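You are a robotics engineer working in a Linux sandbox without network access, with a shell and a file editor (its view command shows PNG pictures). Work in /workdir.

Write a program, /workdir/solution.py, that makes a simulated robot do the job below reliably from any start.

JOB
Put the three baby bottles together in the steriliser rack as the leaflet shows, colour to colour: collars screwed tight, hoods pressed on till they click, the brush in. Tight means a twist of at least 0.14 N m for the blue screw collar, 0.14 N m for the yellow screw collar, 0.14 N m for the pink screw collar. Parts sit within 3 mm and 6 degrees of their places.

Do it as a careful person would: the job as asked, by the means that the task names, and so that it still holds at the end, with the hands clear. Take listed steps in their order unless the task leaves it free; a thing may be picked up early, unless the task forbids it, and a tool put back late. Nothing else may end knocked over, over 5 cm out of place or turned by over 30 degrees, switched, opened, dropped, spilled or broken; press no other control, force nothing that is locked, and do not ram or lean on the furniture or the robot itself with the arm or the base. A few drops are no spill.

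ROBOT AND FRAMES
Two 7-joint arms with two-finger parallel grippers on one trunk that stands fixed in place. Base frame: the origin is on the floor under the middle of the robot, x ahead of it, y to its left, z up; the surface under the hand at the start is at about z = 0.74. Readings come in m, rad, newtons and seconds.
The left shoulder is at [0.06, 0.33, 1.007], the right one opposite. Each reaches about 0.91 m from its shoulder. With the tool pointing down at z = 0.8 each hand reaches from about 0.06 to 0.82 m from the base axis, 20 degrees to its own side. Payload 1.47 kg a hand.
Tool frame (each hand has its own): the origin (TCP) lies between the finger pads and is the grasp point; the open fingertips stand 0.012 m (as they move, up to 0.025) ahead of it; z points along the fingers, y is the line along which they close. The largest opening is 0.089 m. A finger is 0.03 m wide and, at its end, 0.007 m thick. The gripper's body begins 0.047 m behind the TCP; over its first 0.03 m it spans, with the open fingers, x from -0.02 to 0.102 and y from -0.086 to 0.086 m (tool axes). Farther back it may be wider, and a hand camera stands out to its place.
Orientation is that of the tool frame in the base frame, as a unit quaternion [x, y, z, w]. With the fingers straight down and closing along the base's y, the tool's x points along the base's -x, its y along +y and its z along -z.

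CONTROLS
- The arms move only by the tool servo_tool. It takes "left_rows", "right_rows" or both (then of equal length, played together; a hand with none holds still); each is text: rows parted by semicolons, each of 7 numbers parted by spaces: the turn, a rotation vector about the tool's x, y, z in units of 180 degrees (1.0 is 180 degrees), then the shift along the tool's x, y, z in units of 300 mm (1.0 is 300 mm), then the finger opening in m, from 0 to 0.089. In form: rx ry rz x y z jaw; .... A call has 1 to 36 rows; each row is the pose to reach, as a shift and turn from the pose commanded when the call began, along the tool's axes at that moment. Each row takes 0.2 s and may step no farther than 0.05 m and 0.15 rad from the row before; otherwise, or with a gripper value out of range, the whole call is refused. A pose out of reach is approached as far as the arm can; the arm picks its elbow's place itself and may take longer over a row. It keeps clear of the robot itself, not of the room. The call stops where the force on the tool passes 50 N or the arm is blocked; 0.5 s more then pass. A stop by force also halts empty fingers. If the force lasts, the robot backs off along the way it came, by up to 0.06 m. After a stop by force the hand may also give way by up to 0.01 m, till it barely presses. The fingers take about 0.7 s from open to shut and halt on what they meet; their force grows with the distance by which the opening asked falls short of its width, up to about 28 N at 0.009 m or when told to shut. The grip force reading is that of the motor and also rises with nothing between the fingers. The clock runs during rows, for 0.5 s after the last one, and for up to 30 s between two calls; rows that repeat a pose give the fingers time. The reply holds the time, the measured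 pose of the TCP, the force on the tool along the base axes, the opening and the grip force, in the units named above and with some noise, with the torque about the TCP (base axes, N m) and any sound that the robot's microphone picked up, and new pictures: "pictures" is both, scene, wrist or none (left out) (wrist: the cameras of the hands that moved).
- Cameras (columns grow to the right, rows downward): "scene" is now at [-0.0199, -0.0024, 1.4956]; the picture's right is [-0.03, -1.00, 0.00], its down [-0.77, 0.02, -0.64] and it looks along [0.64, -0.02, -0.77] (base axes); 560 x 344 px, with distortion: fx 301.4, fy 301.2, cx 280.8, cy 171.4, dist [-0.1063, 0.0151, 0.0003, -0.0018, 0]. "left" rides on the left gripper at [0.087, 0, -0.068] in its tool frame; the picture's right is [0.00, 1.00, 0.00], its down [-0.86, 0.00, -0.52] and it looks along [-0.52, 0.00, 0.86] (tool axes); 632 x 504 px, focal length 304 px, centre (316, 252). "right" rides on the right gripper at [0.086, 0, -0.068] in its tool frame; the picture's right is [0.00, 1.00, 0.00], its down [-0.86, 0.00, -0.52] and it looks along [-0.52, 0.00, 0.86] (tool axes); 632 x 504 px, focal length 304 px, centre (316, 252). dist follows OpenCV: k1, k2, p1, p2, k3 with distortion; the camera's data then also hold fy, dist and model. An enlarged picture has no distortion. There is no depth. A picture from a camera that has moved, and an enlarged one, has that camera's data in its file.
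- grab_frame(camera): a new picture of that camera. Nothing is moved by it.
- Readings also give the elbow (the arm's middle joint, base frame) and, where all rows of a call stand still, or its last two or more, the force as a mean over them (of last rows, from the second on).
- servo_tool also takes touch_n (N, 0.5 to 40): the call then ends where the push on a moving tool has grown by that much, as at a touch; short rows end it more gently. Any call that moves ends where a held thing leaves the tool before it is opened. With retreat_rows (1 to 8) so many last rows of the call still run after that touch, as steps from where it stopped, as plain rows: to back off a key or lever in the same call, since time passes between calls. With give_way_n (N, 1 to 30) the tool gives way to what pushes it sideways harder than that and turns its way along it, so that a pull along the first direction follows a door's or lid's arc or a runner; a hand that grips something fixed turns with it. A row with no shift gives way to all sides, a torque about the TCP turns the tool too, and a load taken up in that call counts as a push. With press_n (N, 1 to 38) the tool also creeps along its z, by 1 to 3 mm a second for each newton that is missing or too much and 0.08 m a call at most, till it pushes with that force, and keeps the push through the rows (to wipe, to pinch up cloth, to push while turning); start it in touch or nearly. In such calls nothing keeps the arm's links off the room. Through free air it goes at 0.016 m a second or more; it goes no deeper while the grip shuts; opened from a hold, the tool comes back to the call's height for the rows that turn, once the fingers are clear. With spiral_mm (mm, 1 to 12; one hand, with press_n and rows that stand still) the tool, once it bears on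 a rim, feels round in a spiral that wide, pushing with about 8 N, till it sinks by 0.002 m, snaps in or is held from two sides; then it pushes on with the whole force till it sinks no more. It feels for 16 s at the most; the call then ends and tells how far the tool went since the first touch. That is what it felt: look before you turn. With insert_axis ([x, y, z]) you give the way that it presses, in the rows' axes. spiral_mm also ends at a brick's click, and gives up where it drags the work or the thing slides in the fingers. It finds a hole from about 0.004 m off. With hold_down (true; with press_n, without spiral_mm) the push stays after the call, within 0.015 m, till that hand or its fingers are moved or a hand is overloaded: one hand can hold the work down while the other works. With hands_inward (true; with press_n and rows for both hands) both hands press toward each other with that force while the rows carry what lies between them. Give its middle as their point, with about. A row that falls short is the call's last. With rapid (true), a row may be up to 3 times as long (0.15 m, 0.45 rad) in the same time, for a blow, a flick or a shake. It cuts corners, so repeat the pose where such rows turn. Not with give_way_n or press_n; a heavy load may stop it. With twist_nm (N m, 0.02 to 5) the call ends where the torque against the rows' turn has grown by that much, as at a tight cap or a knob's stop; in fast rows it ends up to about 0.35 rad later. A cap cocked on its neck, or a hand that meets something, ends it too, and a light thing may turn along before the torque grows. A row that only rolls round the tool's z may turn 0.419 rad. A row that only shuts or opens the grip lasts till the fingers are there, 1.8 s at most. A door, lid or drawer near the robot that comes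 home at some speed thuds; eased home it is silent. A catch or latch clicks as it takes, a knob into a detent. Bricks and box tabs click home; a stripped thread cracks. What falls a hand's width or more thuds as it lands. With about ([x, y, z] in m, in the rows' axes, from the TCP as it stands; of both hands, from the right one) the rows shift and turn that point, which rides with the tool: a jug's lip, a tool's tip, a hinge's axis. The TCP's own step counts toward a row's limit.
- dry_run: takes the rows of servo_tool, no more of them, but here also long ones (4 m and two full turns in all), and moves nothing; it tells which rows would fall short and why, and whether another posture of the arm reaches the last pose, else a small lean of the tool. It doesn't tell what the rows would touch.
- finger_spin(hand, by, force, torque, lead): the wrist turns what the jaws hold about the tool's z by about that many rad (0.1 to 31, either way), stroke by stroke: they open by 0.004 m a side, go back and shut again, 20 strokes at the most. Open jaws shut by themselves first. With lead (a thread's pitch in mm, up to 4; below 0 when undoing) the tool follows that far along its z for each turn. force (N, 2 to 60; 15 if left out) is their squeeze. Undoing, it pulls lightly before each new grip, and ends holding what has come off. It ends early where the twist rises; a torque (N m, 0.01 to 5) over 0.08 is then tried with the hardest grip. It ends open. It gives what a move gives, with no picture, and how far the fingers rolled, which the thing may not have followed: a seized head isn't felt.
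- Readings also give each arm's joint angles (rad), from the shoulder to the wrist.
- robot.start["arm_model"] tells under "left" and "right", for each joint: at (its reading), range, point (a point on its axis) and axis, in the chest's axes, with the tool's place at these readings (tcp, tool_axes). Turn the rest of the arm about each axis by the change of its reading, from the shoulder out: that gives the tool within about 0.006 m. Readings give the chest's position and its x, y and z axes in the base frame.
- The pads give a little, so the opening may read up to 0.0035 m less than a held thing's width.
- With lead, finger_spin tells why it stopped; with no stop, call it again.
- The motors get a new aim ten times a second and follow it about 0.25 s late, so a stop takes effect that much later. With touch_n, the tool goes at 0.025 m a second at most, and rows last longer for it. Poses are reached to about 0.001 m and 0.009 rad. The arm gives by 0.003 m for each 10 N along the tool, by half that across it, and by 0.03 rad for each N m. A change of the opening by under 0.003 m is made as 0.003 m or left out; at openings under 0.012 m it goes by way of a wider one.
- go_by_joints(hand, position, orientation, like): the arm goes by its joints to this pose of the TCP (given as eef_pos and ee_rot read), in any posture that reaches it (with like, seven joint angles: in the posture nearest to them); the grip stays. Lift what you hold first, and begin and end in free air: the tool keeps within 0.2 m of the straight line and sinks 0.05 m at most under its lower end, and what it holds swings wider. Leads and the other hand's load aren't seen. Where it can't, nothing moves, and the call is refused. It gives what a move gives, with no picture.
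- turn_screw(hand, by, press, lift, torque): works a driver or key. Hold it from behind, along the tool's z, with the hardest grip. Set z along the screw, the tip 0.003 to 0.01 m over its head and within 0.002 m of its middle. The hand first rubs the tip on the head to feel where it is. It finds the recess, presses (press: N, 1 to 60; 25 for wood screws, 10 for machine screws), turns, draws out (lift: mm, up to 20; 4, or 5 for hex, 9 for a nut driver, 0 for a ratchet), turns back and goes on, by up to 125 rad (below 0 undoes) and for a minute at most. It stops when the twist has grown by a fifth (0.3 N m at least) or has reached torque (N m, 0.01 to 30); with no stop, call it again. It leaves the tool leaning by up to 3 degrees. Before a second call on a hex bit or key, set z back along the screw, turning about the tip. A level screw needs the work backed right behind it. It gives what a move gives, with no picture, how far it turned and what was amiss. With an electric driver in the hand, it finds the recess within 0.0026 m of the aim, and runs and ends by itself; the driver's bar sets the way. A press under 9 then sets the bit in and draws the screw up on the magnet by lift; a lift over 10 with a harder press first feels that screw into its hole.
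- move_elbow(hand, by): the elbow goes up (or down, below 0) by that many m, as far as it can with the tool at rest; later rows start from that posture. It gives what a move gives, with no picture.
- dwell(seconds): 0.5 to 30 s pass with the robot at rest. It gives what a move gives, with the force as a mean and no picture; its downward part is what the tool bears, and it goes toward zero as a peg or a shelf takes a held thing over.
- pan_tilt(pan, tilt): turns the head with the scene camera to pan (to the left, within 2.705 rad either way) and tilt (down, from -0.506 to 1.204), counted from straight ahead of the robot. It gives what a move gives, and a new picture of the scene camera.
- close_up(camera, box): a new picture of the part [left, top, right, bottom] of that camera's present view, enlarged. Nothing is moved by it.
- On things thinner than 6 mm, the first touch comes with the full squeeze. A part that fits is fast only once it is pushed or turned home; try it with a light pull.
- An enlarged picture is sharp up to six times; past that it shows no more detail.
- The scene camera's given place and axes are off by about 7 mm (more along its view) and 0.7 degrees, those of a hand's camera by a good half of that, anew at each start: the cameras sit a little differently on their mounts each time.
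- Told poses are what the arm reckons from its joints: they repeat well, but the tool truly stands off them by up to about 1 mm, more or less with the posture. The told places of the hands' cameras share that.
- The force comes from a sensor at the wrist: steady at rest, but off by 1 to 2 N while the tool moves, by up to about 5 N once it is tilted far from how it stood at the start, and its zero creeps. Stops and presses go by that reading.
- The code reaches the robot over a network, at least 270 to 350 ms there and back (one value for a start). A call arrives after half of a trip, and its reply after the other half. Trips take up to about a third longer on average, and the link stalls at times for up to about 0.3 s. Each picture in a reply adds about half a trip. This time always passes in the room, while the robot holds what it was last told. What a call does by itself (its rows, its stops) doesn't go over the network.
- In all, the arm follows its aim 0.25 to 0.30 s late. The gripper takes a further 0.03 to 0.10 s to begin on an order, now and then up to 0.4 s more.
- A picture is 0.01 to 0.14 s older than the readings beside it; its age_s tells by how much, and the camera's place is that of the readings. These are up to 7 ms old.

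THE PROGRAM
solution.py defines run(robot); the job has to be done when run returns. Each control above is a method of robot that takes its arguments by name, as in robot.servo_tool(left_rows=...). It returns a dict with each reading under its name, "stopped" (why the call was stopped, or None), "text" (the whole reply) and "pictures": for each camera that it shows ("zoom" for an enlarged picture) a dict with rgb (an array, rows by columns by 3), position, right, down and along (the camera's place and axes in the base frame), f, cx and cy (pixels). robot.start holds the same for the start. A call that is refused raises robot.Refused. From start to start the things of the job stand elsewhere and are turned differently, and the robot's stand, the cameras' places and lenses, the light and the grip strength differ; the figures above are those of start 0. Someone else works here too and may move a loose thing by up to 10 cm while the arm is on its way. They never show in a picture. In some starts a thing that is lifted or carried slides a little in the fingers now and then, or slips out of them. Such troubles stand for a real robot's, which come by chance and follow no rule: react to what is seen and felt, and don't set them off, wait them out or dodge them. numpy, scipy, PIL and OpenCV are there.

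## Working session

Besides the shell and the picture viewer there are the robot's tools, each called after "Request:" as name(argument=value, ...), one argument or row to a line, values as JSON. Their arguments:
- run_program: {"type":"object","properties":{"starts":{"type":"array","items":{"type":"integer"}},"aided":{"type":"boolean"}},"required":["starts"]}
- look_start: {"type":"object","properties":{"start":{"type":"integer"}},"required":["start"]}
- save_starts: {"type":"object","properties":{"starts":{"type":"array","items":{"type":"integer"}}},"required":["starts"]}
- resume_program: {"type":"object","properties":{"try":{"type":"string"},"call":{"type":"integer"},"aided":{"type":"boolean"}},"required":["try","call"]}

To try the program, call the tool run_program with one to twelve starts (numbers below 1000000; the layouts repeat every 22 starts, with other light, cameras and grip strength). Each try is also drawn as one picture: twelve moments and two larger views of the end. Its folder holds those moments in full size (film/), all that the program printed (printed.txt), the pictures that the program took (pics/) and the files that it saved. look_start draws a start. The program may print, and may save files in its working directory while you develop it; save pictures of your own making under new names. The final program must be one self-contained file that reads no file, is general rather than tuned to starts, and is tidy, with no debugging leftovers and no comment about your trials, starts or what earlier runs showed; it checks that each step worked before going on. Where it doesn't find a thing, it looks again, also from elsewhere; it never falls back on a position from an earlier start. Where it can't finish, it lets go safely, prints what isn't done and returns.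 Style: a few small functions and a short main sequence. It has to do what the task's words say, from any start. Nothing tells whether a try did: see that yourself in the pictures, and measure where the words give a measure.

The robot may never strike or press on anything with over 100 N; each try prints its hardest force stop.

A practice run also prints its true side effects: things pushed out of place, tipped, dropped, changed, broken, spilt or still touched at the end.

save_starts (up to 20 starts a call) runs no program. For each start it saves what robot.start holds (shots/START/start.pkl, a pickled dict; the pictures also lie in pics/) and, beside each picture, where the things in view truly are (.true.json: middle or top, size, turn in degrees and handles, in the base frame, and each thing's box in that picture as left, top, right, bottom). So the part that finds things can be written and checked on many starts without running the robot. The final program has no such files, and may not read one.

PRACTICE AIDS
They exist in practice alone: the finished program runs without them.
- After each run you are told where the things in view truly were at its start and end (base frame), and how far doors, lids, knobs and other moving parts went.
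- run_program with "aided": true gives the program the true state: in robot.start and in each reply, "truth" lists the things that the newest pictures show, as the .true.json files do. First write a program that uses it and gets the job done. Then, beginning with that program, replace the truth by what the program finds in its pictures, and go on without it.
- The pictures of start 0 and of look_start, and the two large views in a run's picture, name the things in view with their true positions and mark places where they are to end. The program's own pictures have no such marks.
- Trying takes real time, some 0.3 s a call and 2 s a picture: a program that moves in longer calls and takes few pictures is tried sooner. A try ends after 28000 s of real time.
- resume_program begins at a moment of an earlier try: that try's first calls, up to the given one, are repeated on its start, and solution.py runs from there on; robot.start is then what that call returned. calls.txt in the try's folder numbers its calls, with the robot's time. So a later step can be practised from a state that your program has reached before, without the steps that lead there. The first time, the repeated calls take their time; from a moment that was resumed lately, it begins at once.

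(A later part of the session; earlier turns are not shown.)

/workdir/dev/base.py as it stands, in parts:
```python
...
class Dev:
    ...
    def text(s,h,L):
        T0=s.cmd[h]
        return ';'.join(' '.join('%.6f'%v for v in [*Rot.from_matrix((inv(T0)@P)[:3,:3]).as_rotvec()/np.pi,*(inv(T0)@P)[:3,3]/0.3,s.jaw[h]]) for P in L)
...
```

```bash
cd /workdir; cat src/f_steps.py
```

```text
# ---------------------------------------------------------------- moving and looking

TOUCH = 6  # the force that ends a guarded move
# Where the left and the right hand look from in a survey: x, y, z, yaw and pitch.
STATIONS = [((.55, .24, 1.03, -90, 0), (.55, -.14, 1.03, 90, 0)), ((.62, .45, 1., 0, 30), (.58, -.06, 1., 0, 30)),
            ((.6, .18, 1., 0, 30), (.63, -.34, 1., 0, 30)), ((.56, .08, 1.07, 0, 5), (.55, -.36, 1.03, 0, 10)),
            ((.46, .36, 1., 0, 10), (.46, -.24, 1., 0, 10)), ((.47, .24, 1.02, -15, 37), (.47, -.12, 1.02, 15, 37))]
SHIFTS = np.array([[0, 0, 0], [-.04, .04, .03], [.02, -.05, .05], [-.08, 0, .08]])


def survey(scene, rig, attempt, views=()):
    """Looks the table over with both hands, from other places at each attempt."""
    views, shift = list(views), SHIFTS[attempt % len(SHIFTS)]
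    for hand in rig.hands:
        hand.jaw = WIDE
    for station in STATIONS:
        goals = [pointing(place[:3] + shift, *place[3:]) for place in station]
        rig.play({hand: hand.beeline(goal) for hand, goal in zip(rig.hands, goals)}, look=True)
        views += [hand.view() for hand in rig.hands]
    if not scene.update(views):
        raise Trouble('the rack is not to be seen')
    for hand in rig.hands:
        hand.rest[1, 3] = np.clip(scene.board[1, 3] + .41 * hand.side, -.52, .52)


def travel(scene, hand, goal, posture, look=False):
    """Takes the hand over all that stands between to the goal, in a posture like the given one.

    Where the arm will not go by its joints, as with some loads, the tool is led along the same path.
    """
    if not close(hand.aim, goal, .08, .2):
        poses, postures = plan_swings(scene, hand, goal, posture)
        if not close(hand.aim, poses[0], .001, .01):
            hand.move(poses[0])
        by_joints = True
        for start, end, pose in zip(postures, postures[1:], poses[1:]):
            if not (by_joints := by_joints and hand.swing(pose, end)):
                hand.move(*hand.route(start, end, pose))
    if look or not close(hand.aim, goal, .002, .02):
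        hand.move(goal, look=look, **{'touch_n': TOUCH} if hand.held else {})
    if not close(hand.pose, goal, .01, .08):
        raise Trouble(f'the {hand.name} hand falls short')


def park(scene, hand):
    if not close(hand.aim, hand.rest, .02, .2):
        travel(scene, hand, hand.rest, hand.posture(hand.rest))


def creep(hand, *goals, look=False):
    """Moves slowly where nothing should be touched."""
    if hand.move(*goals, look=look, touch_n=TOUCH):
        raise Trouble(f'something is in the way of the {hand.name} hand')


def view_of(scene, hand):
    """The hand's newest picture, with all that may hide something in it."""
    view = hand.view().among(scene.things()[1], hand.pose[:3, 3])
    view.screens.append((hand.other.pose, gripper_boxes(hand.other.width)))
    if hand.held:
        view.things.append(hand.held.at(view.tool @ hand.held.pose))
    return view


def sight(parts, views, doubt, unseen=0):
    """The motion that takes the parts to where the views show them; the last view must not speak against it.

    unseen is the agreement that counts if next to nothing of them is in sight.
    """
    motion = track(parts, views, doubt)[1]
    found = [part.at(motion @ part.pose) for part in parts]
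    if min(agreement(found, views, unseen), agreement(found, views[-1:], 1)) < LIKELY:
        raise Trouble(f'the {parts[0].name} is not where it was')
    return motion


def measure(hand, doubt=HELD):
    """Finds how the carried part sits in the fingers, which squash it if it is soft, and whether it has slipped."""
    view, held, squash = hand.view(), hand.held, hand.width / hand.span
    if squash < .5:
        hand.held = None
        raise Trouble(f'the {held.name} has slipped out')
    shaped = view.tool @ np.diag([1, squash if held.kind in SOFT else 1, 1, 1])
    guesses = [(LIKELY, held.pose), (agreement([held.at(shaped @ held.pose)], [view]), held.pose)]
    swings = np.arange(.2, 1.7 if held.kind in LONG else .3, .2)
    slips = [(SLIPPED, tilt, min(.1 + .3 * abs(tilt), .3)) for tilt in (0, *swings, *-swings)]
    for each, tilt, penalty in (doubt, 0, 0), *slips:
        if best(guesses)[0][0] + penalty < 1:
            pose = frame(turn(Y * tilt), PADS) @ moved(held.pose, -PADS)
            score, motion = track([held.at(shaped @ pose)], [view], each, view.tool)
            guesses.append((score - penalty, inv(view.tool) @ motion @ view.tool @ pose))
    hand.held = held.at(best(guesses)[0][1])
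    if not close(hand.held.pose, held.pose, np.inf, .5):
        raise Trouble(f'the {held.name} has swung round in the fingers')


# ---------------------------------------------------------------- taking and putting

# How far over their seats these parts may stop when held by their wide ends; they drop in when let go.
SHORT = {'vent': .02, 'teat': .017}
NUDGES = .0015 * np.array([0 * X, X, -X, Y, -Y])


def reach(scene, way, part, doubt):
    """Brings the fingers to the part, steering by two looks at it, and returns the part as it was seen."""
    hand, grasp, views = way.hand, inv(part.pose) @ way.tool, []
    scene.tried.append(way.tool)
    hand.span, hand.jaw = way.grasp.width, way.grasp.width and way.grasp.width + 2 * GAP
    above, aside = hover(way.tool), way.tool[:3, 1] * .085
    aside *= np.sign(aside @ (hand.shoulder - above[:3, 3])) * part.end_on((above @ CAMERA)[:3, 3])
    travel(scene, hand, moved(above, aside), way.joints, look=True)
    views.append(view_of(scene, hand))
    part = part.at(sight([part], views, doubt) @ part.pose)
    if aside.any():
        hand.move(hover(part.pose @ grasp))
    hand.engaged = True
    creep(hand, backed(part.pose @ grasp, .045), look=True)
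    views.append(view_of(scene, hand))
    part = scene.settled(part.at(sight([part], views, doubt) @ part.pose), views[-1].eye)
    touched = hand.move(backed(part.pose @ grasp, .04), part.pose @ grasp, touch_n=TOUCH)
    if not close(hand.pose, part.pose @ grasp, .005, .1):
        raise Trouble(f'the fingers cannot get at the {part.name}')
    if touched:
        hand.move(backed(hand.aim, .002))
    return part


def grab(scene, way, part, doubt):
    """Closes the fingers on the part and returns it in the tool frame."""
    hand, part = way.hand, reach(scene, way, part, doubt)
    hand.grip(0)
    if not .6 * hand.span < hand.width < hand.span + .004:
        raise Trouble(f'the fingers missed the {part.name}')
    return part.at(inv(hand.pose) @ part.pose)


def draw_back(hand):
    """Takes the fingers back and up, or straight up if the arm is too short for that, ending with a picture."""
    hand.held, hand.engaged, goal = None, False, hover(hand.aim)
    hand.move(goal, stride=.02, look=True)
    if not close(hand.pose, goal, .03, .3):
        hand.move(moved(hand.aim, UP * .08), stride=.02, look=True)


def let_go(hand):
    hand.grip(min(max(hand.span, hand.width) + 2 * GAP, WIDE))
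    draw_back(hand)


def take(scene, way, part):
    hand = way.hand
    park(scene, hand.other)
    hand.held, hand.origin = grab(scene, way, part, STANDING if part.flat else RESTING), part
    scene.loose = [other for other in scene.loose if other is not part]
    hand.move(moved(hand.aim, UP * .05), stride=.02, look=True)
    measure(hand, HELD if part.flat else SLIPPED)


def holding(scene, hand, goal):
    """The best way to hold the carried part at the goal."""
    options = [Grasp(inv(spun(hand.held.pose, spin)), hand.span, 0) for spin in SPINS[:6] / 6]
    return feasible(cheapest(placings(scene, hand, goal, options)), goal)


def aligned(tool, held, goal):
    """The tool pose nearest to this one that brings the carried part onto the goal's axis and foot."""
    axes = (tool @ held.pose)[:3, :3]
    return frame(turn(np.cross(axes[:, 2], goal[:3, 2])) @ axes, goal[:3, 3]) @ inv(held.pose)


def line_up(scene, way, seat, slot, rise):
    """Steers the carried part to just over the stack by two looks, and returns the tool pose for the seat."""
    hand, tool, views = way.hand, way.tool, []
    travel(scene, hand, moved(backed(tool, .045), UP * (rise + .03)), way.joints, look=True)
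    for last in (False, True):
        measure(hand)
        views.append(view_of(scene, hand))
        scene.move_rack(sight(scene.landmarks(), views, STACKED, unseen=1))
        if seat.kind == 'teat':  # it has the least play, so it goes by its own vent
            scene.move_rack(fit(scene.stack(slot)[-1:], views, STACKED))
        if last and slot in SLOTS and agreement(scene.stack(slot)[-1:], views, 1) < GONE:
            raise Trouble(f'the {seat.name} has nothing to go onto')
        tool = aligned(tool, hand.held, scene.seat(seat.kind, slot).pose)
        creep(hand, moved(tool, UP * rise), look=not last)
    return tool


def sink(hand, tool, held, twist):
    """Lowers the held part till it bears, twisting to and fro over the last stretch; tells how far short it stops."""
    goal, heights = tool @ held.pose, np.arange(twist, -.0041, -.0015) if twist else [-.004]
    swings = itertools.cycle(np.array([0, 1, 2, 1, 0, -1, -2, -1]) * (.135 if twist else 0))
    path = [moved(spun(goal, swing), UP * height) @ inv(held.pose) for height, swing in zip(heights, swings)]
    hand.move(*path, touch_n=TOUCH)
    return (hand.pose - tool)[2, 3]


def put(scene, hand, kind, slot):
    """Sets the carried part into its seat and lets go."""
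    seat = scene.seat(kind, slot)
    way = holding(scene, hand, seat)
    scene.tried.append(way.tool)
    rise = max(part.top for part in scene.stack(slot)) - seat.pose[2, 3] + .01
    short = SHORT.get(kind, .004) if hand.span > .02 else .004
    for nudge in NUDGES:
        tool = line_up(scene, way, seat, slot, rise)
        if sink(hand, moved(tool, nudge), hand.held, TWISTS.get(kind, 0)) < short:
            scene.done.add((kind, slot))
            return let_go(hand)
        hand.move(moved(hand.aim, UP * (rise - (hand.aim - tool)[2, 3])), stride=.01)
    raise Trouble(f'the {seat.name} does not go in')


def set_down(scene, hand, goal):
    """Lowers the carried part onto the table at the goal, or else on a free place, and lets go."""
    for goal in itertools.chain([] if scene.slot_under(goal.middle) else [goal], resting_places(scene, goal)):
        with contextlib.suppress(Trouble):
            if hand.held:
                way = holding(scene, hand, goal)
                travel(scene, hand, hover(way.tool), way.joints, look=True)
                measure(hand)
                hand.move(moved(aligned(way.tool, hand.held, goal.pose), UP * .02), touch_n=TOUCH)
            break
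    if hand.held:
        hand.move(moved(hand.aim, -UP * (scene.gap(hand.held.at(hand.aim @ hand.held.pose)) + .004)), touch_n=TOUCH)
        scene.loose.append(hand.held.at(hand.pose @ hand.held.pose))
    let_go(hand)


def shift(scene, rig, part, seat=None):
    """Moves a loose part, if it can, to a free place from where it can go to the seat; the job then starts anew."""
    way, goal = plan_shift(scene, rig, part, seat)
    if goal:
        take(scene, way, part)
        set_down(scene, way.hand, goal)
        raise Trouble(f'the {part.name} had to be moved first')


def make_room(scene, rig, plan, places, spare=None):
    """Moves aside a loose part near the places, not the spare one, that keeps plan(scene) from finding a good way."""
    near = sorted(scene.without([spare]).loose, key=lambda part: norm(part.middle - places, axis=1).min())[:4]
    for count, part in enumerate(near, 1):
        if plan(scene.without(near[:count]))[0] < LAST_RESORT:
            return shift(scene, rig, part)


def from_above(scene, rig, part, holds):
    """The best way to come straight down on a seated part, once the other hand is parked."""
    rows = [ways(scene, hand, part, grasps(part, holds, [0]), twisting=True)[0] for hand in rig.hands]
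    way = feasible(cheapest(sum(rows, [])), part)
    park(scene, way.hand.other)
    return way


def settle(scene, rig, slot):
    """Twists a vent home by its stem, since one that has dropped in may stick askew; returns the hand that did so."""
    vent = scene.seat('vent', slot)
    way = from_above(scene, rig, vent, SETTLING)
    held = grab(scene, way, vent, STACKED)
    sink(way.hand, way.hand.aim, held, .006)
    let_go(way.hand)
    return way.hand


def inspect(scene, hand, kind, slot):
    """Checks in the hand's newest picture that the job just done has left its part in place."""
    scene.check_stack(slot, [view_of(scene, hand)])
    if (kind, slot) not in scene.done:
        raise Trouble('the part does not sit in its place')


def feasible(way, part):
    if way.cost == np.inf:
        raise Trouble(f'there is no way to handle the {part.name}')
    return way


# ---------------------------------------------------------------- the steps of the leaflet

TIGHT, MOST_TURNS = .22, 3.5  # the twist aimed at in N m, and more turns than a collar ever needs


def assemble(scene, rig, kind, slot):
    """Brings a loose part to its seat. If no one grasp will do, a part in the way or the part itself is moved first."""
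    seat, snaps = scene.seat(kind, slot), rig.snaps
    parts = [part for part in scene.loose if part.name == seat.name]
    parts = [part for part in parts if scene.slot_under(part.middle) == slot] or parts
    if not parts:
        raise Trouble(f'no {seat.name} is to be seen')
    way, part = min(((plan_move(scene, rig, part, seat), part) for part in parts), key=lambda plan: plan[0].cost)
    if way.cost >= LAST_RESORT:
        make_room(scene, rig, lambda scene: plan_move(scene, rig, part, seat), [part.middle, seat.middle], part)
        shift(scene, rig, part, seat)
    if way.cost == np.inf:
        shift(scene, rig, part)
    hand = feasible(way, part).hand
    take(scene, way, part)
    put(scene, hand, kind, slot)
    if kind == 'vent' and hand.span > .02:
        hand = settle(scene, rig, slot)
    if kind == 'hood' and rig.snaps > snaps:
        scene.done.add(('pressing', slot))
    inspect(scene, hand, kind, slot)


def threaded(tool, angle):
    """The pose of a tool that points down, once it has turned with a collar by the angle."""
    return moved(spun(tool, angle), -UP * PITCH * angle / (2 * np.pi))


def stroke(hand, start, angle, careful=0):
    """Grips the collar at the start pose and turns it by the angle at most; tells whether it got tight, and lets go.

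    A stop by twist turns the tool back a little, so the turn goes on in short plain steps once the collar resists.
    careful is the number of such steps to begin with.
    """
    if not close(hand.aim, start, .002, .02):
        hand.move(start)
    zero, twist = hand.read('moment')[2], 0
    hand.grip(0)
    if abs(hand.width - hand.span) > .004:
        raise Trouble('the fingers missed the collar')
    while twist < TIGHT and (left := angle - rotvec(inv(start) @ hand.aim)[2]) > .03:
        if careful or twist > .06:
            hand.move(threaded(hand.aim, .07))
            twist, careful = hand.read('moment')[2] - zero, max(careful - 1, 0)
        else:
            careful = 5 * hand.move(threaded(hand.aim, left), swing=.13, twist_nm=.08)
    hand.grip(hand.span + 2 * GAP)
    return twist >= TIGHT


def screw(scene, rig, slot):
    """Tightens a collar stroke by stroke while the other hand steadies the bottle; a second grip confirms it."""
    bottle, collar = scene.seat('bottle', slot), scene.seat('collar', slot)
    cost, hold, way, angle = plan_screwing(scene, rig, slot)
    if cost == np.inf:
        make_room(scene, rig, lambda scene: plan_screwing(scene, rig, slot), [bottle.middle - X * .1])
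    hand = feasible(way if cost < np.inf else NO_WAY, collar).hand
    park(scene, hand)
    grab(scene, hold, bottle, STACKED)
    reach(scene, way, collar, STACKED)
    first = hand.aim
    for turned in np.arange(0, MOST_TURNS * 2 * np.pi, angle):
        start = moved(first, -UP * min(THREAD, PITCH * turned / (2 * np.pi)))
        if stroke(hand, start, angle) and stroke(hand, spun(start, angle / 2 - .2), .45, careful=7):
            break
    else:
        raise Trouble(f'the {collar.name} does not get tight')
    scene.done.add(('screwing', slot))
    draw_back(hand)
    inspect(scene, hand, 'screwing', slot)
    park(scene, hand)
    let_go(hold.hand)


def press(scene, rig, slot):
    """Pushes a hood down with the shut fingers till it is heard to snap on."""
    hood, snaps = scene.seat('hood', slot), rig.snaps
    way = from_above(scene, rig, hood, PRESSING)
    reach(scene, way, hood, STACKED)
    for force in (24, 32):
        if rig.snaps == snaps:
            way.hand.move(way.hand.aim, wait=14, press_n=force)
    draw_back(way.hand)
    if rig.snaps == snaps:
        raise Trouble(f'the {hood.name} does not click')
    scene.done.add(('pressing', slot))
    inspect(scene, way.hand, 'pressing', slot)


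def withdraw(scene, rig):
    """Frees both hands, the empty and the upper one first, and parks them."""
    for hand in sorted(rig.hands, key=lambda hand: (bool(hand.held), -hand.aim[2, 3])):
        if hand.held:
            set_down(scene, hand, hand.origin)
        elif hand.engaged:
            let_go(hand)
        park(scene, hand)


def next_job(scene, failures):
    """The job to do now: of the leaflet's first unfinished step, the one that has failed least."""
    left = [job for job in JOBS if job not in scene.done]
    return min((job for job in left if job[0] == left[0][0]), key=failures.count, default=None)


def perform(scene, rig, kind, slot):
    if kind == 'screwing':
        screw(scene, rig, slot)
    elif kind == 'pressing':
        press(scene, rig, slot)
    else:
        assemble(scene, rig, kind, slot)


def run(robot):
    """Does the jobs in turn. The table is surveyed at first, after each trouble, and at last to check the work."""
    rig, scene, failures = Rig(robot), Scene(), []
    views = [hand.view() for hand in rig.hands]
    troubles = Trouble, robot.Refused, np.linalg.LinAlgError
    for attempt in range(30):
        job = next_job(scene, failures)
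        if failures.count(job) == 7:
            break
        try:
            if scene.rack is not None:
                withdraw(scene, rig)
            survey(scene, rig, attempt, [] if attempt else views)
            if not next_job(scene, failures):
                break
            while job := next_job(scene, failures):
                perform(scene, rig, *job)
                scene.tried.clear()
        except troubles as trouble:
            print(f'Looking again: {trouble}.')
            failures.append(job)
    if scene.rack is not None:
        with contextlib.suppress(*troubles):
            withdraw(scene, rig)
    left = [f'{kind} ({slot})' for kind, slot in JOBS if (kind, slot) not in scene.done]
    print('Not done: ' + ', '.join(left) if left else 'All done.')
```

```bash
cd /workdir; sed -n 125,253p runs/065_start1006/calls.txt | paste - - - - | column -t | cut -c1-170; ls runs/065_start1006/pics | grep png | tr '\n' ' ' | cut -c1-3000
```

```text
000_left.png 000_right.png 000_scene.png 001_left.png 001_right.png 002_left.png 002_right.png 004_left.png 004_right.png 005_left.png 005_right.png 007_left.png 007_right.png 008_left.png 008_right.png 013_left.png 013_right.png 015_left.png 015_right.png 016_left.png 016_right.png 018_left.png 018_right.png 019_left.png 019_right.png 021_left.png 021_right.png 025_right.png 028_right.png 032_right.png 036_right.png 038_right.png 043_right.png 047_left.png 050_left.png 054_left.png 058_left.png 059_left.png 064_left.png 068_right.png 071_right.png 074_right.png 078_right.png 079_right.png 084_right.png 087_right.png 089_right.png 093_right.png 096_right.png 097_right.png 102_right.png 106_left.png 107_left.png 111_left.png 115_left.png 116_left.png 121_left.png 123_left.png 124_left.png 130_left.png 132_left.png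 133_left.png 137_left.png 140_left.png 141_left.png 146_left.png 149_right.png 151_right.png 156_right.png 160_left.png 161_left.png 164_left.png 167_left.png 172_left.png 174_left.png 174_right.png 175_left.png 175_right.png 176_left.png 176_right.png 177_left.png 177_right.png 178_left.png 178_right.png 180_left.png 180_right.png 184_left.png 185_left.png 188_left.png 191_left.png 192_left.png 197_left.png 199_left.png 200_left.png 205_left.png 208_left.png 209_left.png 212_left.png 215_left.png 216_left.png 221_left.png 223_left.png 224_left.png 227_left.png 231_left.png 232_left.png 236_left.png 238_left.png 239_left.png 243_left.png 245_left.png 247_left.png 247_right.png 248_left.png 248_right.png 249_left.png 249_right.png 250_left.png 250_right.png 251_left.png 251_right.png 252_left.png 252_right.png 256_left.png 256_right.png 257_left.png 257_right.png 258_left.png 258_right.png 259_left.png 259_right.png 260_left.png 260_right.png 261_left.png 261_right.png 265_left.png 265_right.png 266_left.png 266_right.png 267_left.png 267_right.png 268_left.png 268_right.png 269_left.png 269_right.png 270_left.png 270_right.png 274_left.png 274_right.png 275_left.png 275_right.png 276_left.png 276_right.png 277_left.png 277_right.png 278_left.png 278_right.png 279_left.png 279_right.png 283_left.png 283_right.png 284_left.png 284_right.png 285_left.png 285_right.png 286_left.png 286_right.png 287_left.png 287_right.png 288_left.png 288_right.png 291_left.png 291_right.png 293_left.png 293_right.png 294_left.png 294_right.png 295_left.png 295_right.png 296_left.png 296_right.png 297_left.png 297_right.png bash: column: command not found
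```

```bash
cd /workdir; cat src/d_arms.py
```

```text
# ---------------------------------------------------------------- the arms

class Trouble(Exception):
    """A step did not go as planned."""


WRIST = .25  # how far the wrist lies behind the TCP


def strain(joints):
    """How awkward postures are: twisted, stretched, folded, or with the wrist straight or bent backward."""
    elbow, wrist = joints[..., 3], joints[..., 5]
    excess = 2 * np.maximum([1 - elbow, elbow - 2.5, .4 - np.abs(wrist)], 0).sum(0)
    possible = (np.abs(joints[..., 4::2]) < 2.4).all(-1) & (elbow > .62)
    return np.where(possible, joints ** 2 @ [0, 0, .3, 0, .08, 0, .08] + excess + .8 * (wrist < 0), np.inf)


class Arm:
    """The kinematics of one arm, for many postures at once."""

    def __init__(self, start, name):
        model, chest = start['arm_model'][name], frame(np.transpose(start['chest axes']), start['chest position'])
        self.zero, self.limits = np.array(model['at']), np.transpose(model['range'])
        self.pivots, axes = carry(chest, model['point']), model['axis'] @ chest[:3, :3].T
        self.axes = axes / norm(axes, axis=1, keepdims=True)
        self.tool = chest @ frame(Rotation.from_matrix(np.transpose(model['tool_axes'])).as_matrix(), model['tcp'])
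        self.shoulder, self.side = self.pivots[0], np.sign(self.pivots[0, 1])

    def forward(self, joints):
        """The tool's poses, and a point on each joint's axis with its direction."""
        T, pivots, axes = np.tile(np.eye(4), (len(joints), 1, 1)), [], []
        for pivot, axis, angle in zip(self.pivots, self.axes, (joints - self.zero).T):
            pivots.append(T[:, :3, :3] @ pivot + T[:, :3, 3])
            axes.append(T[:, :3, :3] @ axis)
            T[:, :3, :3] = T[:, :3, :3] @ turn(axis * angle[:, None])
            T[:, :3, 3] = pivots[-1] - T[:, :3, :3] @ pivot
        return T @ self.tool, np.stack(pivots, 1), np.stack(axes, 1)

    def approach(self, goals, joints):
        """Postures with the elbow up, sought from the given ones, and whether each reaches its goal."""
        free = np.ones((len(goals), 7), bool)
        for left in range(18, 0, -1):
            tools, pivots, axes = self.forward(joints)
            error = np.c_[4 * (goals - tools)[:, :3, 3], rotvec(goals[:, :3, :3] @ tools[:, :3, :3].transpose(0, 2, 1))]
            slopes = np.dstack([4 * np.cross(axes, tools[:, None, :3, 3] - pivots), axes]) * free[..., None]
            pull = -joints * np.eye(7)[2] * .3 * (left > 8)
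            weights = np.linalg.solve(slopes.transpose(0, 2, 1) @ slopes + .003 * np.eye(6),
                                      (error - (slopes * pull[..., None]).sum(1))[..., None])
            step = pull + (slopes @ weights)[..., 0]
            joints = joints + step / np.maximum(1, 2 * np.abs(step).max(1, keepdims=True))
            joints[:, 6] = (joints[:, 6] + np.pi) % (2 * np.pi) - np.pi
            within = np.clip(joints[:, :6], self.limits[0, :6] + .13, self.limits[1, :6] - .13)
            free[:, :6] &= (within == joints[:, :6]) | (left > 8)
            joints[:, :6] = within
        return joints, norm(error, axis=1) < .008

    def solve(self, goals):
        """The easiest posture for each goal and its strain, which is infinite where the goal is out of reach."""
        way = goals[:, :3, 3] - WRIST * goals[:, :3, 2] - self.shoulder
        turned = np.outer(np.arctan2(way[:, 1], way[:, 0]) * self.axes[0, 2], np.eye(7)[0])
        joints, reached = zip(*(self.approach(goals, turned + [0, .3, 0, 2, 0, wrist, 0]) for wrist in (1.2, -1.2)))
        strains = np.where(reached, strain(np.array(joints)), np.inf)
        return np.array(joints)[strains.argmin(0), np.arange(len(goals))], strains.min(0)

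    def links(self, joints):
        """Balls (x, y, z, radius) that cover the arm from the shoulder to the wrist."""
        tools, pivots, axes = self.forward(joints)
        shoulder, elbow, wrist, flange = (pivots[:, i, None] for i in (1, 3, 5, 6))
        forearm = axes[:, 4, None] * (axes[:, 4, None] * (elbow - wrist)).sum(-1, keepdims=True)
        centres = np.hstack([shoulder + (elbow - shoulder) * [[.33], [.67], [1]],
                             wrist + forearm * [[.8], [.6], [.4], [.2]], wrist + axes[:, 5, None] * [[-.035], [.035]],
                             flange - tools[:, None, :3, 2] * [[.04], [.085]]])
        return np.dstack([centres, 0 * centres[..., 0] + [.08, .08, .11, .1, .08, .075, .06, .055, .055, .05, .055]])

    def body(self, tool, joints, width):
        """Balls that cover the arm and its gripper."""
        return np.vstack([self.links(joints[None])[0], balls(carry(tool, wireframe(gripper_boxes(width), .01)), .002)])


def steps(start, goals, stride, swing):
    """Poses from start through the goals, no farther apart than stride and swing."""
    path = []
    for a, b in zip([start, *goals], goals):
        spin, shift = rotvec(inv(a) @ b), (b - a)[:3, 3]
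        count = int(max(norm(shift) / stride, norm(spin) / swing)) + 1
        path += [moved(a @ frame(turn(spin * share)), shift * share) for share in np.arange(1, count + 1) / count]
    return path


def close(a, b, distance, angle):
    return norm((a - b)[:3, 3]) < distance and norm(rotvec(inv(a) @ b)) < angle


class Hand(Arm):
    """An arm with its gripper and camera.

    aim and jaw are the commanded pose and opening, and engaged tells whether the fingers are down among the things.
    held is the carried part in the tool frame, span its width where it is gripped, and origin the part as it lay.
    """

    def __init__(self, rig, name):
        super().__init__(rig.state, name)
        self.rig, self.name, self.jaw, self.span, self.held, self.origin = rig, name, WIDE, 0, None, None
        self.aim, self.rest, self.engaged = self.pose, pointing([.3, .38 * self.side, 1.06]), False
        picture = rig.state['pictures'][name]
        self.mount, self.gains = find_mount(picture, self.width), white_balance(picture['rgb'])

    def read(self, key):
        return np.array(self.rig.state[f'{self.name}_{key}'])

    pose = property(lambda self: frame(Rotation.from_quat(self.read('ee_rot')).as_matrix(), self.read('eef_pos')))
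    joints = property(lambda self: self.read('joint angles'))
    width = property(lambda self: float(self.read('grip_width')))
    other = property(lambda self: self.rig.hands[self is self.rig.hands[0]])

    def boxes(self):
        """The gripper and what it carries, as boxes in the tool frame."""
        load = [[self.held.points.min(0), self.held.points.max(0)]] if self.held else []
        return np.array([*gripper_boxes(max(self.width, self.jaw)), *load])

    def posture(self, goal):
        return self.solve(goal[None])[0][0]

    def route(self, start, end, goal):
        """The poses that the tool passes on its way to the goal as the joints turn evenly from start to end."""
        path = self.forward(np.linspace(start, end, 21))[0]
        legs = inv(path[:-1]) @ path[1:]
        count = int(20 * max(norm(rotvec(legs), axis=1).max() / .135, norm(legs[:, :3, 3], axis=1).max() / .042)) + 2
        return [*self.forward(np.linspace(start, end, count))[0][1:-1], goal]

    def beeline(self, goal):
        """Poses on the straight line to the goal, turning the way that the joints allow."""
        path = np.array(self.route(self.joints, self.posture(goal), goal))
        path[:, :3, 3] = np.linspace(self.aim[:3, 3], goal[:3, 3], len(path) + 1)[1:]
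        return path

    def rows(self, path):
        """The poses as rows for servo_tool."""
        rows = [[*rotvec(step) / np.pi, *step[:3, 3] / .3, self.jaw] for step in inv(self.aim) @ path]
        return ';'.join(' '.join(f'{number:.6f}' for number in row) for row in rows)

    def move(self, *goals, **options):
        return self.rig.play({self: goals}, **options)

    def grip(self, jaw):
        self.jaw, aim = jaw, self.aim
        self.move(aim)
        self.aim = aim

    def swing(self, goal, posture):
        """Goes by the joints to the goal in this posture; tells whether the arm found a way."""
        try:
            self.rig.call('go_by_joints', hand=self.name, position=goal[:3, 3].tolist(), like=posture.tolist(),
                          orientation=Rotation.from_matrix(goal[:3, :3]).as_quat().tolist())
        except self.rig.robot.Refused:
            return False
        if stopped := self.arrive(goal):
            raise Trouble(stopped)
        return True

    def arrive(self, goal):
        """Takes note of how a move to the goal has ended, and returns why it was stopped, if it was.

        A hand that is shut on something fixed gives way to it, but is still commanded to the goal.
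        """
        stopped, braced = self.rig.state['stopped'], self.engaged and not self.jaw and not self.held
        self.aim = goal if not stopped and (braced or close(self.pose, goal, .0012, .015)) else self.pose
        if stopped and 'left the tool' in stopped:
            self.held = None
            raise Trouble(stopped)
        return stopped

    def view(self):
        """The picture that came with the last move."""
        return View(self.rig.state['pictures'][self.name], self.read('eef_pos'), self.width, self.mount, self.gains)


class Rig:
    """The robot with its two hands, its latest readings and the number of snaps that it has heard."""

    def __init__(self, robot):
        self.robot, self.state, self.snaps = robot, robot.start, 0
        self.hands = Hand(self, 'left'), Hand(self, 'right')

    def call(self, control, **arguments):
        self.state = getattr(self.robot, control)(**arguments)
        self.snaps += 'snap' in self.state['text'].partition('heard')[2]

    def play(self, goals, look=False, wait=0, stride=.048, swing=.148, **limits):
        """Takes each hand through its goals. Tells whether a limit stopped it; any other stop is a trouble."""
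        paths = {hand: steps(hand.aim, poses, stride, swing) for hand, poses in goals.items()}
        count = max(map(len, paths.values())) + wait + look
        paths = {hand: np.array(path + path[-1:] * (count - len(path))) for hand, path in paths.items()}
        while count:
            turned = np.max([norm(rotvec(inv(hand.aim) @ path), axis=1) for hand, path in paths.items()], 0)
            n = min(36, count, *np.flatnonzero(turned > 3))
            rows = {f'{hand.name}_rows': hand.rows(path[:n]) for hand, path in paths.items()}
            self.call('servo_tool', pictures='wrist' if look and n == count else 'none', **rows, **limits)
            stopped = [hand.arrive(path[n - 1]) for hand, path in paths.items()][0]
            if stopped and not limits:
                raise Trouble(stopped)
            if stopped or any(not close(hand.aim, path[n - 1], .03, .3) for hand, path in paths.items()):
                return bool(stopped)
            paths, count = {hand: path[n:] for hand, path in paths.items()}, count - n
        return False
```

```bash
cd /workdir; sed -n 180,215p runs/065_start1006/calls.txt | paste - - - - ; python3 - <<'E'
import json
from PIL import Image, ImageDraw
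names=['221','223','224','227','231','232','236','238','239','243','245','247']
W,H=421,336
im=Image.new('RGB',(W*4,H*3))
for i,n in enumerate(names):
    p=f'runs/065_start1006/pics/{n}_left.png'
    a=Image.open(p).convert('RGB').resize((W,H))
    j=json.load(open(p.replace('.png','.json')))
    ImageDraw.Draw(a).text((4,4),n+' '+str([round(x,3) for x in j['position']]),fill=(255,255,0))
    im.paste(a,((i%4)*W,(i//4)*H))
im.save('/tmp/m1006.png')
E
```

```text
180 570.5 s servo_tool	181 571.7 s servo_tool	182 574.0 s servo_tool	183 579.7 s go_by_joints
184 581.7 s servo_tool	185 586.0 s servo_tool	186 589.0 s servo_tool	187 590.3 s servo_tool
188 591.9 s servo_tool	189 593.8 s servo_tool	190 595.8 s go_by_joints	191 597.0 s servo_tool
192 602.3 s servo_tool	193 605.7 s servo_tool	194 607.4 s servo_tool	195 608.6 s servo_tool
196 610.8 s servo_tool	197 621.8 s go_by_joints	198 623.2 s servo_tool	199 627.3 s servo_tool
200 630.2 s servo_tool	201 631.4 s servo_tool	202 633.2 s servo_tool	203 634.6 s servo_tool
204 636.9 s servo_tool	205 641.2 s go_by_joints	206 644.6 s servo_tool	207 649.0 s servo_tool
208 651.9 s servo_tool	209 654.3 s servo_tool	210 657.3 s servo_tool	211 659.6 s servo_tool
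212 676.4 s go_by_joints	213 678.4 s go_by_joints	214 681.9 s servo_tool	215 686.1 s servo_tool
```

View /tmp/m1006.png

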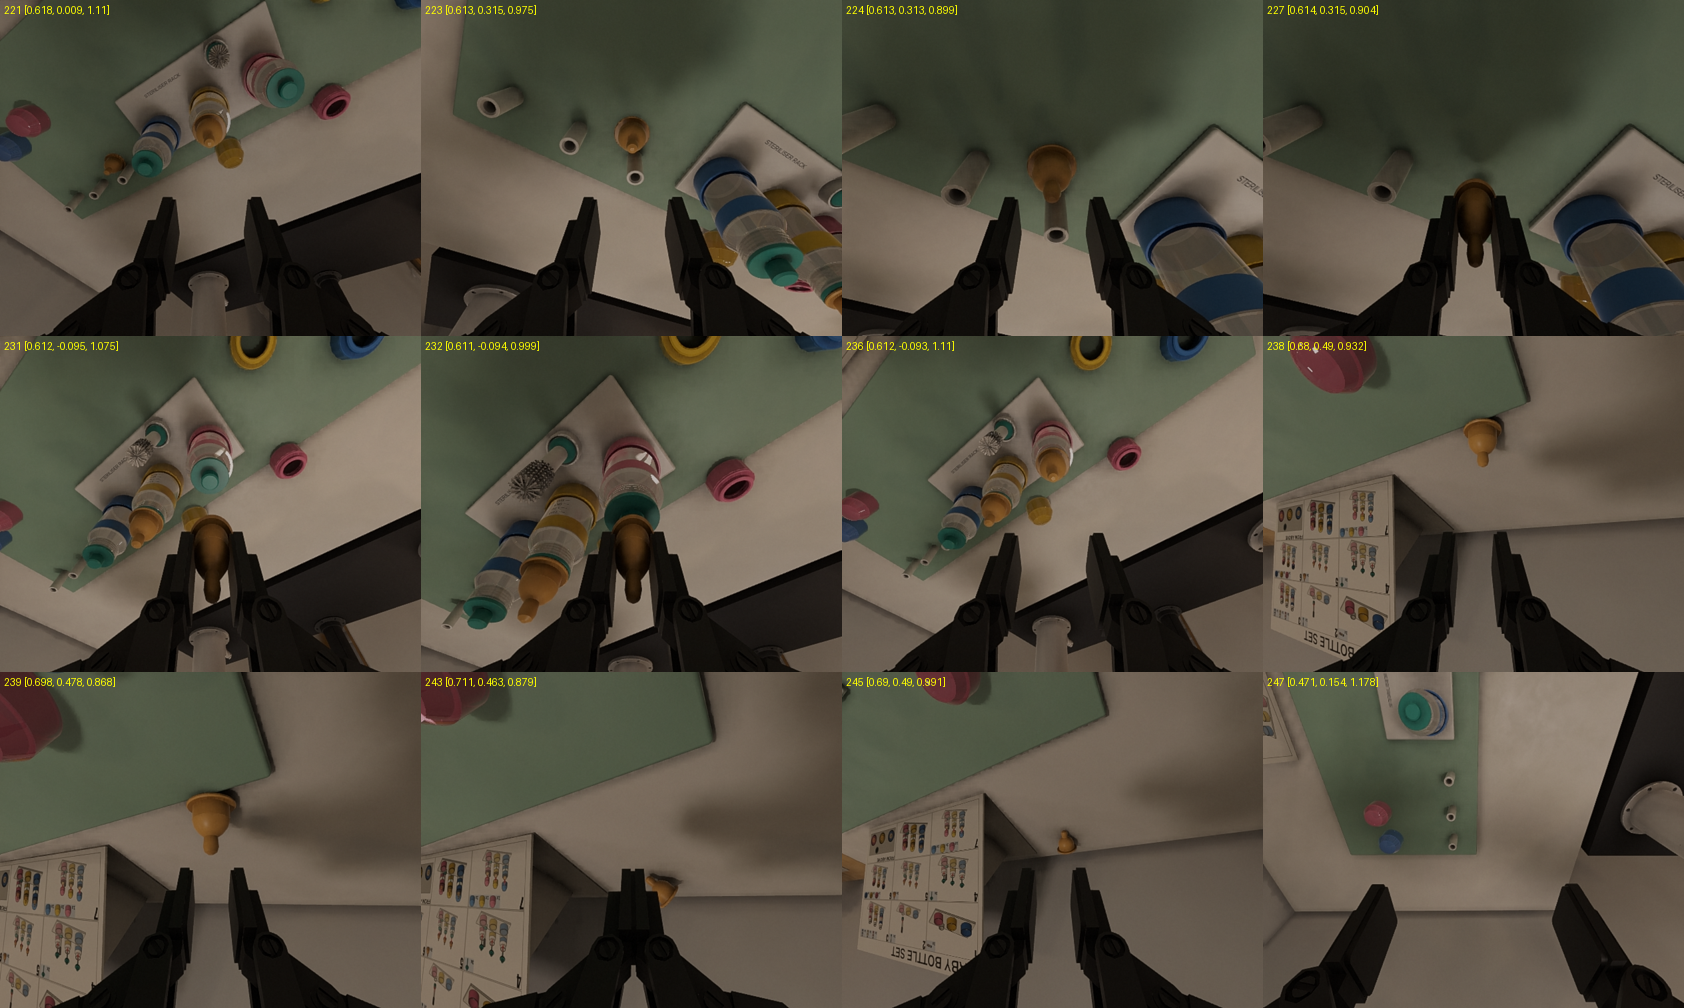

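```bash
cd /workdir; cat src/dbg.py; cat src/py; cat src/build; cat dev/teat_plans.py; ls dev
```

```text
import json,pickle,time
from PIL import Image
np.set_printoptions(precision=4, suppress=True, linewidth=200)
def start(s): return pickle.load(open(f'/workdir/shots/{s}/start.pkl','rb'))
def calib(st): return {h:(find_mount(st['pictures'][h],st[h+'_grip_width']),white_balance(st['pictures'][h]['rgb'])) for h in('left','right')}
def load_log(run):
    st=start(run.split('start')[1]); C=calib(st); V={}
    for p in pickle.load(open(f'/workdir/runs/{run}/log.pkl','rb')):
        h=p['hand']; s=p['state']
        if h!='scene': V[p['name']]=View(p,s[h+'_eef_pos'],s[h+'_grip_width'],*C[h]); V[p['name']].state=s
    for h in C: V['s'+h[0]]=View(st['pictures'][h],st[h+'_eef_pos'],st[h+'_grip_width'],*C[h])
    return V
def truth(s):
    th={}
    for c in ('scene','left','right'):
        for t in json.load(open(f'/workdir/shots/{s%22}/pics/000_{c}.true.json'))['things']: th[(t['name'],tuple(t['centre']))]=t
    return list(th.values())
KIND={'bottle':'bottle','collar':'collar','hood':'hood','tube':'vent','teat':'teat','brush':'brush','rack':'rack'}
def kc(t):
    w=t['name'].split(); k=KIND.get(w[-1],'other')
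    return k,(w[0] if k in('bottle','collar','hood') else 'orange' if k=='teat' else 'teal')
def draw(view,items,k=1,gamma=0.8,crop=None):
    im=(255*np.clip(view.rgb,0,1)**gamma).astype(np.uint8); im=cv2.resize(im,None,fx=k,fy=k,interpolation=cv2.INTER_CUBIC)
    for e in edges(items,[view],.002):
        for u,f,m in zip(view.pixel(e.points),e.found,e.miss): cv2.circle(im,tuple(((u*k-.5)*16).astype(int)),16,(255,255,255) if f and abs(m)<max(1/e.scale,.0007) else (255,0,0),-1,cv2.LINE_AA,4)
    if crop:
        c=(view.pixel(items[0].middle)*k).astype(int); im=np.pad(im,((crop,crop),(crop,crop),(0,0))); c=np.clip(c,0,view.size*k); im=im[c[1]:c[1]+2*crop,c[0]:c[0]+2*crop]
    return im
def sheet(ims,cols,name='/workdir/v.png',scale=1):
    h=max(i.shape[0] for i in ims); w=max(i.shape[1] for i in ims); M=np.zeros((h*((len(ims)+cols-1)//cols),w*cols,3),np.uint8)
    for k,i in enumerate(ims): M[h*(k//cols):h*(k//cols)+i.shape[0],w*(k%cols):w*(k%cols)+i.shape[1]]=i
    if scale!=1: M=cv2.resize(M,None,fx=scale,fy=scale,interpolation=cv2.INTER_AREA)
    Image.fromarray(M).save(name)
SURVEYS=[0,1,2,3,5,10,12,13,15,18,19,21]
class FakeRobot:
    def __init__(s,n): s.start=start(n)
def load_scene(s):
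    sc=Scene(); sc.board,sc.rack,sc.leaflet,L=pickle.load(open(f'/workdir/dev/scene{s}.pkl','rb')); sc.loose=[Part(*p) for p in L]; return sc
def wtxt(sc,w,part):
    r=room(sc,w.tool[None],sweep(w.grasp.width,GAP),surroundings(sc,sc.things(part)[1]))[0]
    return f"{np.degrees(np.pi-lean(w.tool)):.0f}/{r*1000:.0f}"
def upto(s,job):
    sc=load_scene(s); rig=Rig(FakeRobot(s))
    for h in rig.hands: h.rest[1,3]=np.clip(sc.board[1,3]+.41*h.side,-.52,.52)
    for h in rig.hands: rig.state[h.name+'_joint angles']=h.posture(h.rest)
    for j in JOBS[:JOBS.index(job)]: sc.done.add(j)
    gone={k for k,_ in JOBS if all(j in sc.done for j in JOBS if j[0]==k)}
    sc.loose=[p for p in sc.loose if p.kind not in gone]; return sc,rig
def why(sc,hand,part,G,beside=None):
    own,rest=sc.things(part)
    if beside is None: beside=hand.other.body(hand.other.rest,hand.other.posture(hand.other.rest),WIDE)+[0,0,0,.04]
    obs=np.vstack([surroundings(sc,rest),beside])
    for g in G:
        tools=np.array([spun(part.pose,a)@g.pose for a in SPINS]); B=sweep(g.width,GAP)
        r=room(sc,tools,B,obs); gr=room(sc,tools,B,obs[:0]); o=clearance(tools,B,cloud(own)); q,ok=hand.solve(tools); ok=ok<np.inf; q2,ok2=hand.approach(np.array([hover(t) for t in tools]),q); ok2&=strain(q2)<np.inf; jump=np.abs(q2-q).max(1)>.8; ac=elbow_room(sc,hand,q,obs)>0; ac2=elbow_room(sc,hand,q2,obs)>0
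        txt=''.join('_' if gr[i]<.001 else 'x' if r[i]<.001 else 'o' if o[i]<-.001 else 't' if np.pi-lean(tools[i])>TILT else 'r' if not ok[i] else 'h' if not ok2[i] else 'j' if jump[i] else 'a' if not ac[i] else 'A' if not ac2[i] else str(min(9,int(r[i]*1000))) for i in range(24))
        if set(txt)!={'_'}: print(hand.name[0],f'{g.width*1000:.0f} h{g.pose[2,3]*1000:.0f} {180-np.degrees(lean(g.pose)):4.0f} {"top" if g.pose[2,0]>=0 else "bot"}',txt)
def load_view(f,screens=None,things=()):
    p,tcp,w,m,g,tr=pickle.load(open(f,'rb')); v=View({**p,'rgb':cv2.imdecode(p['rgb'],1)},tcp,w,m,g); v.truth=tr
    if screens: v.screens=screens
    v.things=[Part(*t) for t in things]
    return v
def load_fit(run,n):
    P,V,doubt,about,motion,score=pickle.load(open(f'/workdir/runs/{run}/v/fit{n:03d}.pkl','rb'))
    return [Part(*p) for p in P],[load_view(*v) for v in V],doubt,about,motion,score
def show_fits(run,ns,cols=4,scale=.6):
    ims=[]
    for n in ns:
        P,V,doubt,about,motion,score=load_fit(run,n); im=draw(V[-1],[p.at(motion@p.pose) for p in P])
        cv2.putText(im,f'{n} {P[0].name} {score:.2f}',(5,28),0,1,(0,0,0),4); cv2.putText(im,f'{n} {P[0].name} {score:.2f}',(5,28),0,1,(255,255,0),2); ims.append(im)
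    sheet(ims,cols,scale=scale)
def load_ck(run,n):
    c=pickle.load(open(f'/workdir/runs/{run}/ck_{n:04d}.pkl','rb')); sc=Scene(); sc.board,sc.rack,sc.leaflet,sc.done,L=c['scene']; sc.loose=[Part(*p) for p in L]
    class R: start=c['start']
    rig=Rig(R); rig.state=dict(rig.state)
    for h,d in zip(rig.hands,c['hands']):
        h.rest[1,3]=np.clip(sc.board[1,3]+.41*h.side,-.52,.52); h.__dict__.update(d); rig.state[h.name+'_joint angles']=h.posture(h.aim)
        rig.state[h.name+'_eef_pos']=h.aim[:3,3]; rig.state[h.name+'_ee_rot']=Rotation.from_matrix(h.aim[:3,:3]).as_quat()
    return sc,rig
#!/bin/bash
cd /workdir; (for f in src/[a-z]_*.py src/dbg.py; do cat $f; echo; done; cat -) > /tmp/run_$$.py; python3 /tmp/run_$$.py; rm /tmp/run_$$.py
#!/bin/bash
# build            -> clean solution.py ;  build dev [python lines] -> with the dev harness
cd /workdir; python3 - "$@" <<'P'
import glob,sys
s='\n\n\n'.join(open(f).read().strip('\n') for f in sorted(glob.glob('src/[a-z]_*.py')))+'\n'
if len(sys.argv)>1: s+='\n'+'\n'.join(sys.argv[2:])+'\n'+open('src/spy.py').read()
compile(s,'solution.py','exec'); open('solution.py','w').write(s); print(s.count('\n'),'lines')
P
import glob,re,os
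seen=set()
for d in sorted(glob.glob('/workdir/runs/06[023]*')+glob.glob('/workdir/runs/058*'),reverse=True):
    L=int(d.split('start')[1])%22
    m=re.search(r'== teat yellow #(\d+)',open(d+'/trace.txt').read())
    if L in seen or not m: continue
    seen.add(L); sc,rig=load_ck(os.path.basename(d),int(m[1])); out=[]
    for slot in ('yellow','pink','blue'):
        seat=sc.seat('teat',slot); parts=[p for p in sc.loose if p.kind=='teat']
        w,p=min(((plan_move(sc,rig,p,seat),p) for p in parts),key=lambda x:x[0].cost)
        t=f"{np.degrees(lean(p.pose)):.0f}:{w.cost:.1f}/s{180-np.degrees(lean(w.grasp.pose)) if w.grasp else -1:.0f}/t{180-np.degrees(lean(w.tool)) if w.grasp else -1:.0f}"
        if w.cost>=LAST_RESORT:
            w2,g=plan_shift(sc,rig,p,seat); t+=f" shift {w2.cost:.1f} s{180-np.degrees(lean(w2.grasp.pose)):.0f} w{w2.grasp.width:.3f} to {np.degrees(lean(g.pose)):.0f}" if g else ' NOSHIFT'
        out.append(t); sc=sc.without([p]); sc.done=sc.done|{('teat',slot)}
    print(L,' | '.join(out),flush=True)
ba.py
bad_teat.pkl
bad_vent.pkl
base.py
calib.py
cover.py
dbg.py
e1.py
e2.py
e3.py
e4.py
e5.py
e6.py
e_swing.py
e_swing2.py
e_swing3.py
e_swing4.py
e_swing5.py
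fingfit.py
first.py
found.py
graze.py
hoods.pkl
hoods.py
insp.py
kin.py
lineup.pkl
lineup.py
lineup2.py
lineup_out.pkl
mock.py
mont.py
owntop.py
owntop2.py
pen.py
pen2.py
py
resid.py
scene0.pkl
scene1.pkl
scene10.pkl
scene12.pkl
scene13.pkl
scene15.pkl
scene18.pkl
scene19.pkl
scene2.pkl
scene21.pkl
scene3.pkl
scene5.pkl
scr2.py
scr_plans.py
screws.py
sights.py
sights2.py
squash.py
sub.py
surveys.py
t_drop.py
t_plan.py
t_refused.py
t_seated.py
t_survey.py
teat_plans.py
teats.py
teats2.py
teats3.py
vents.py
vis.py
```

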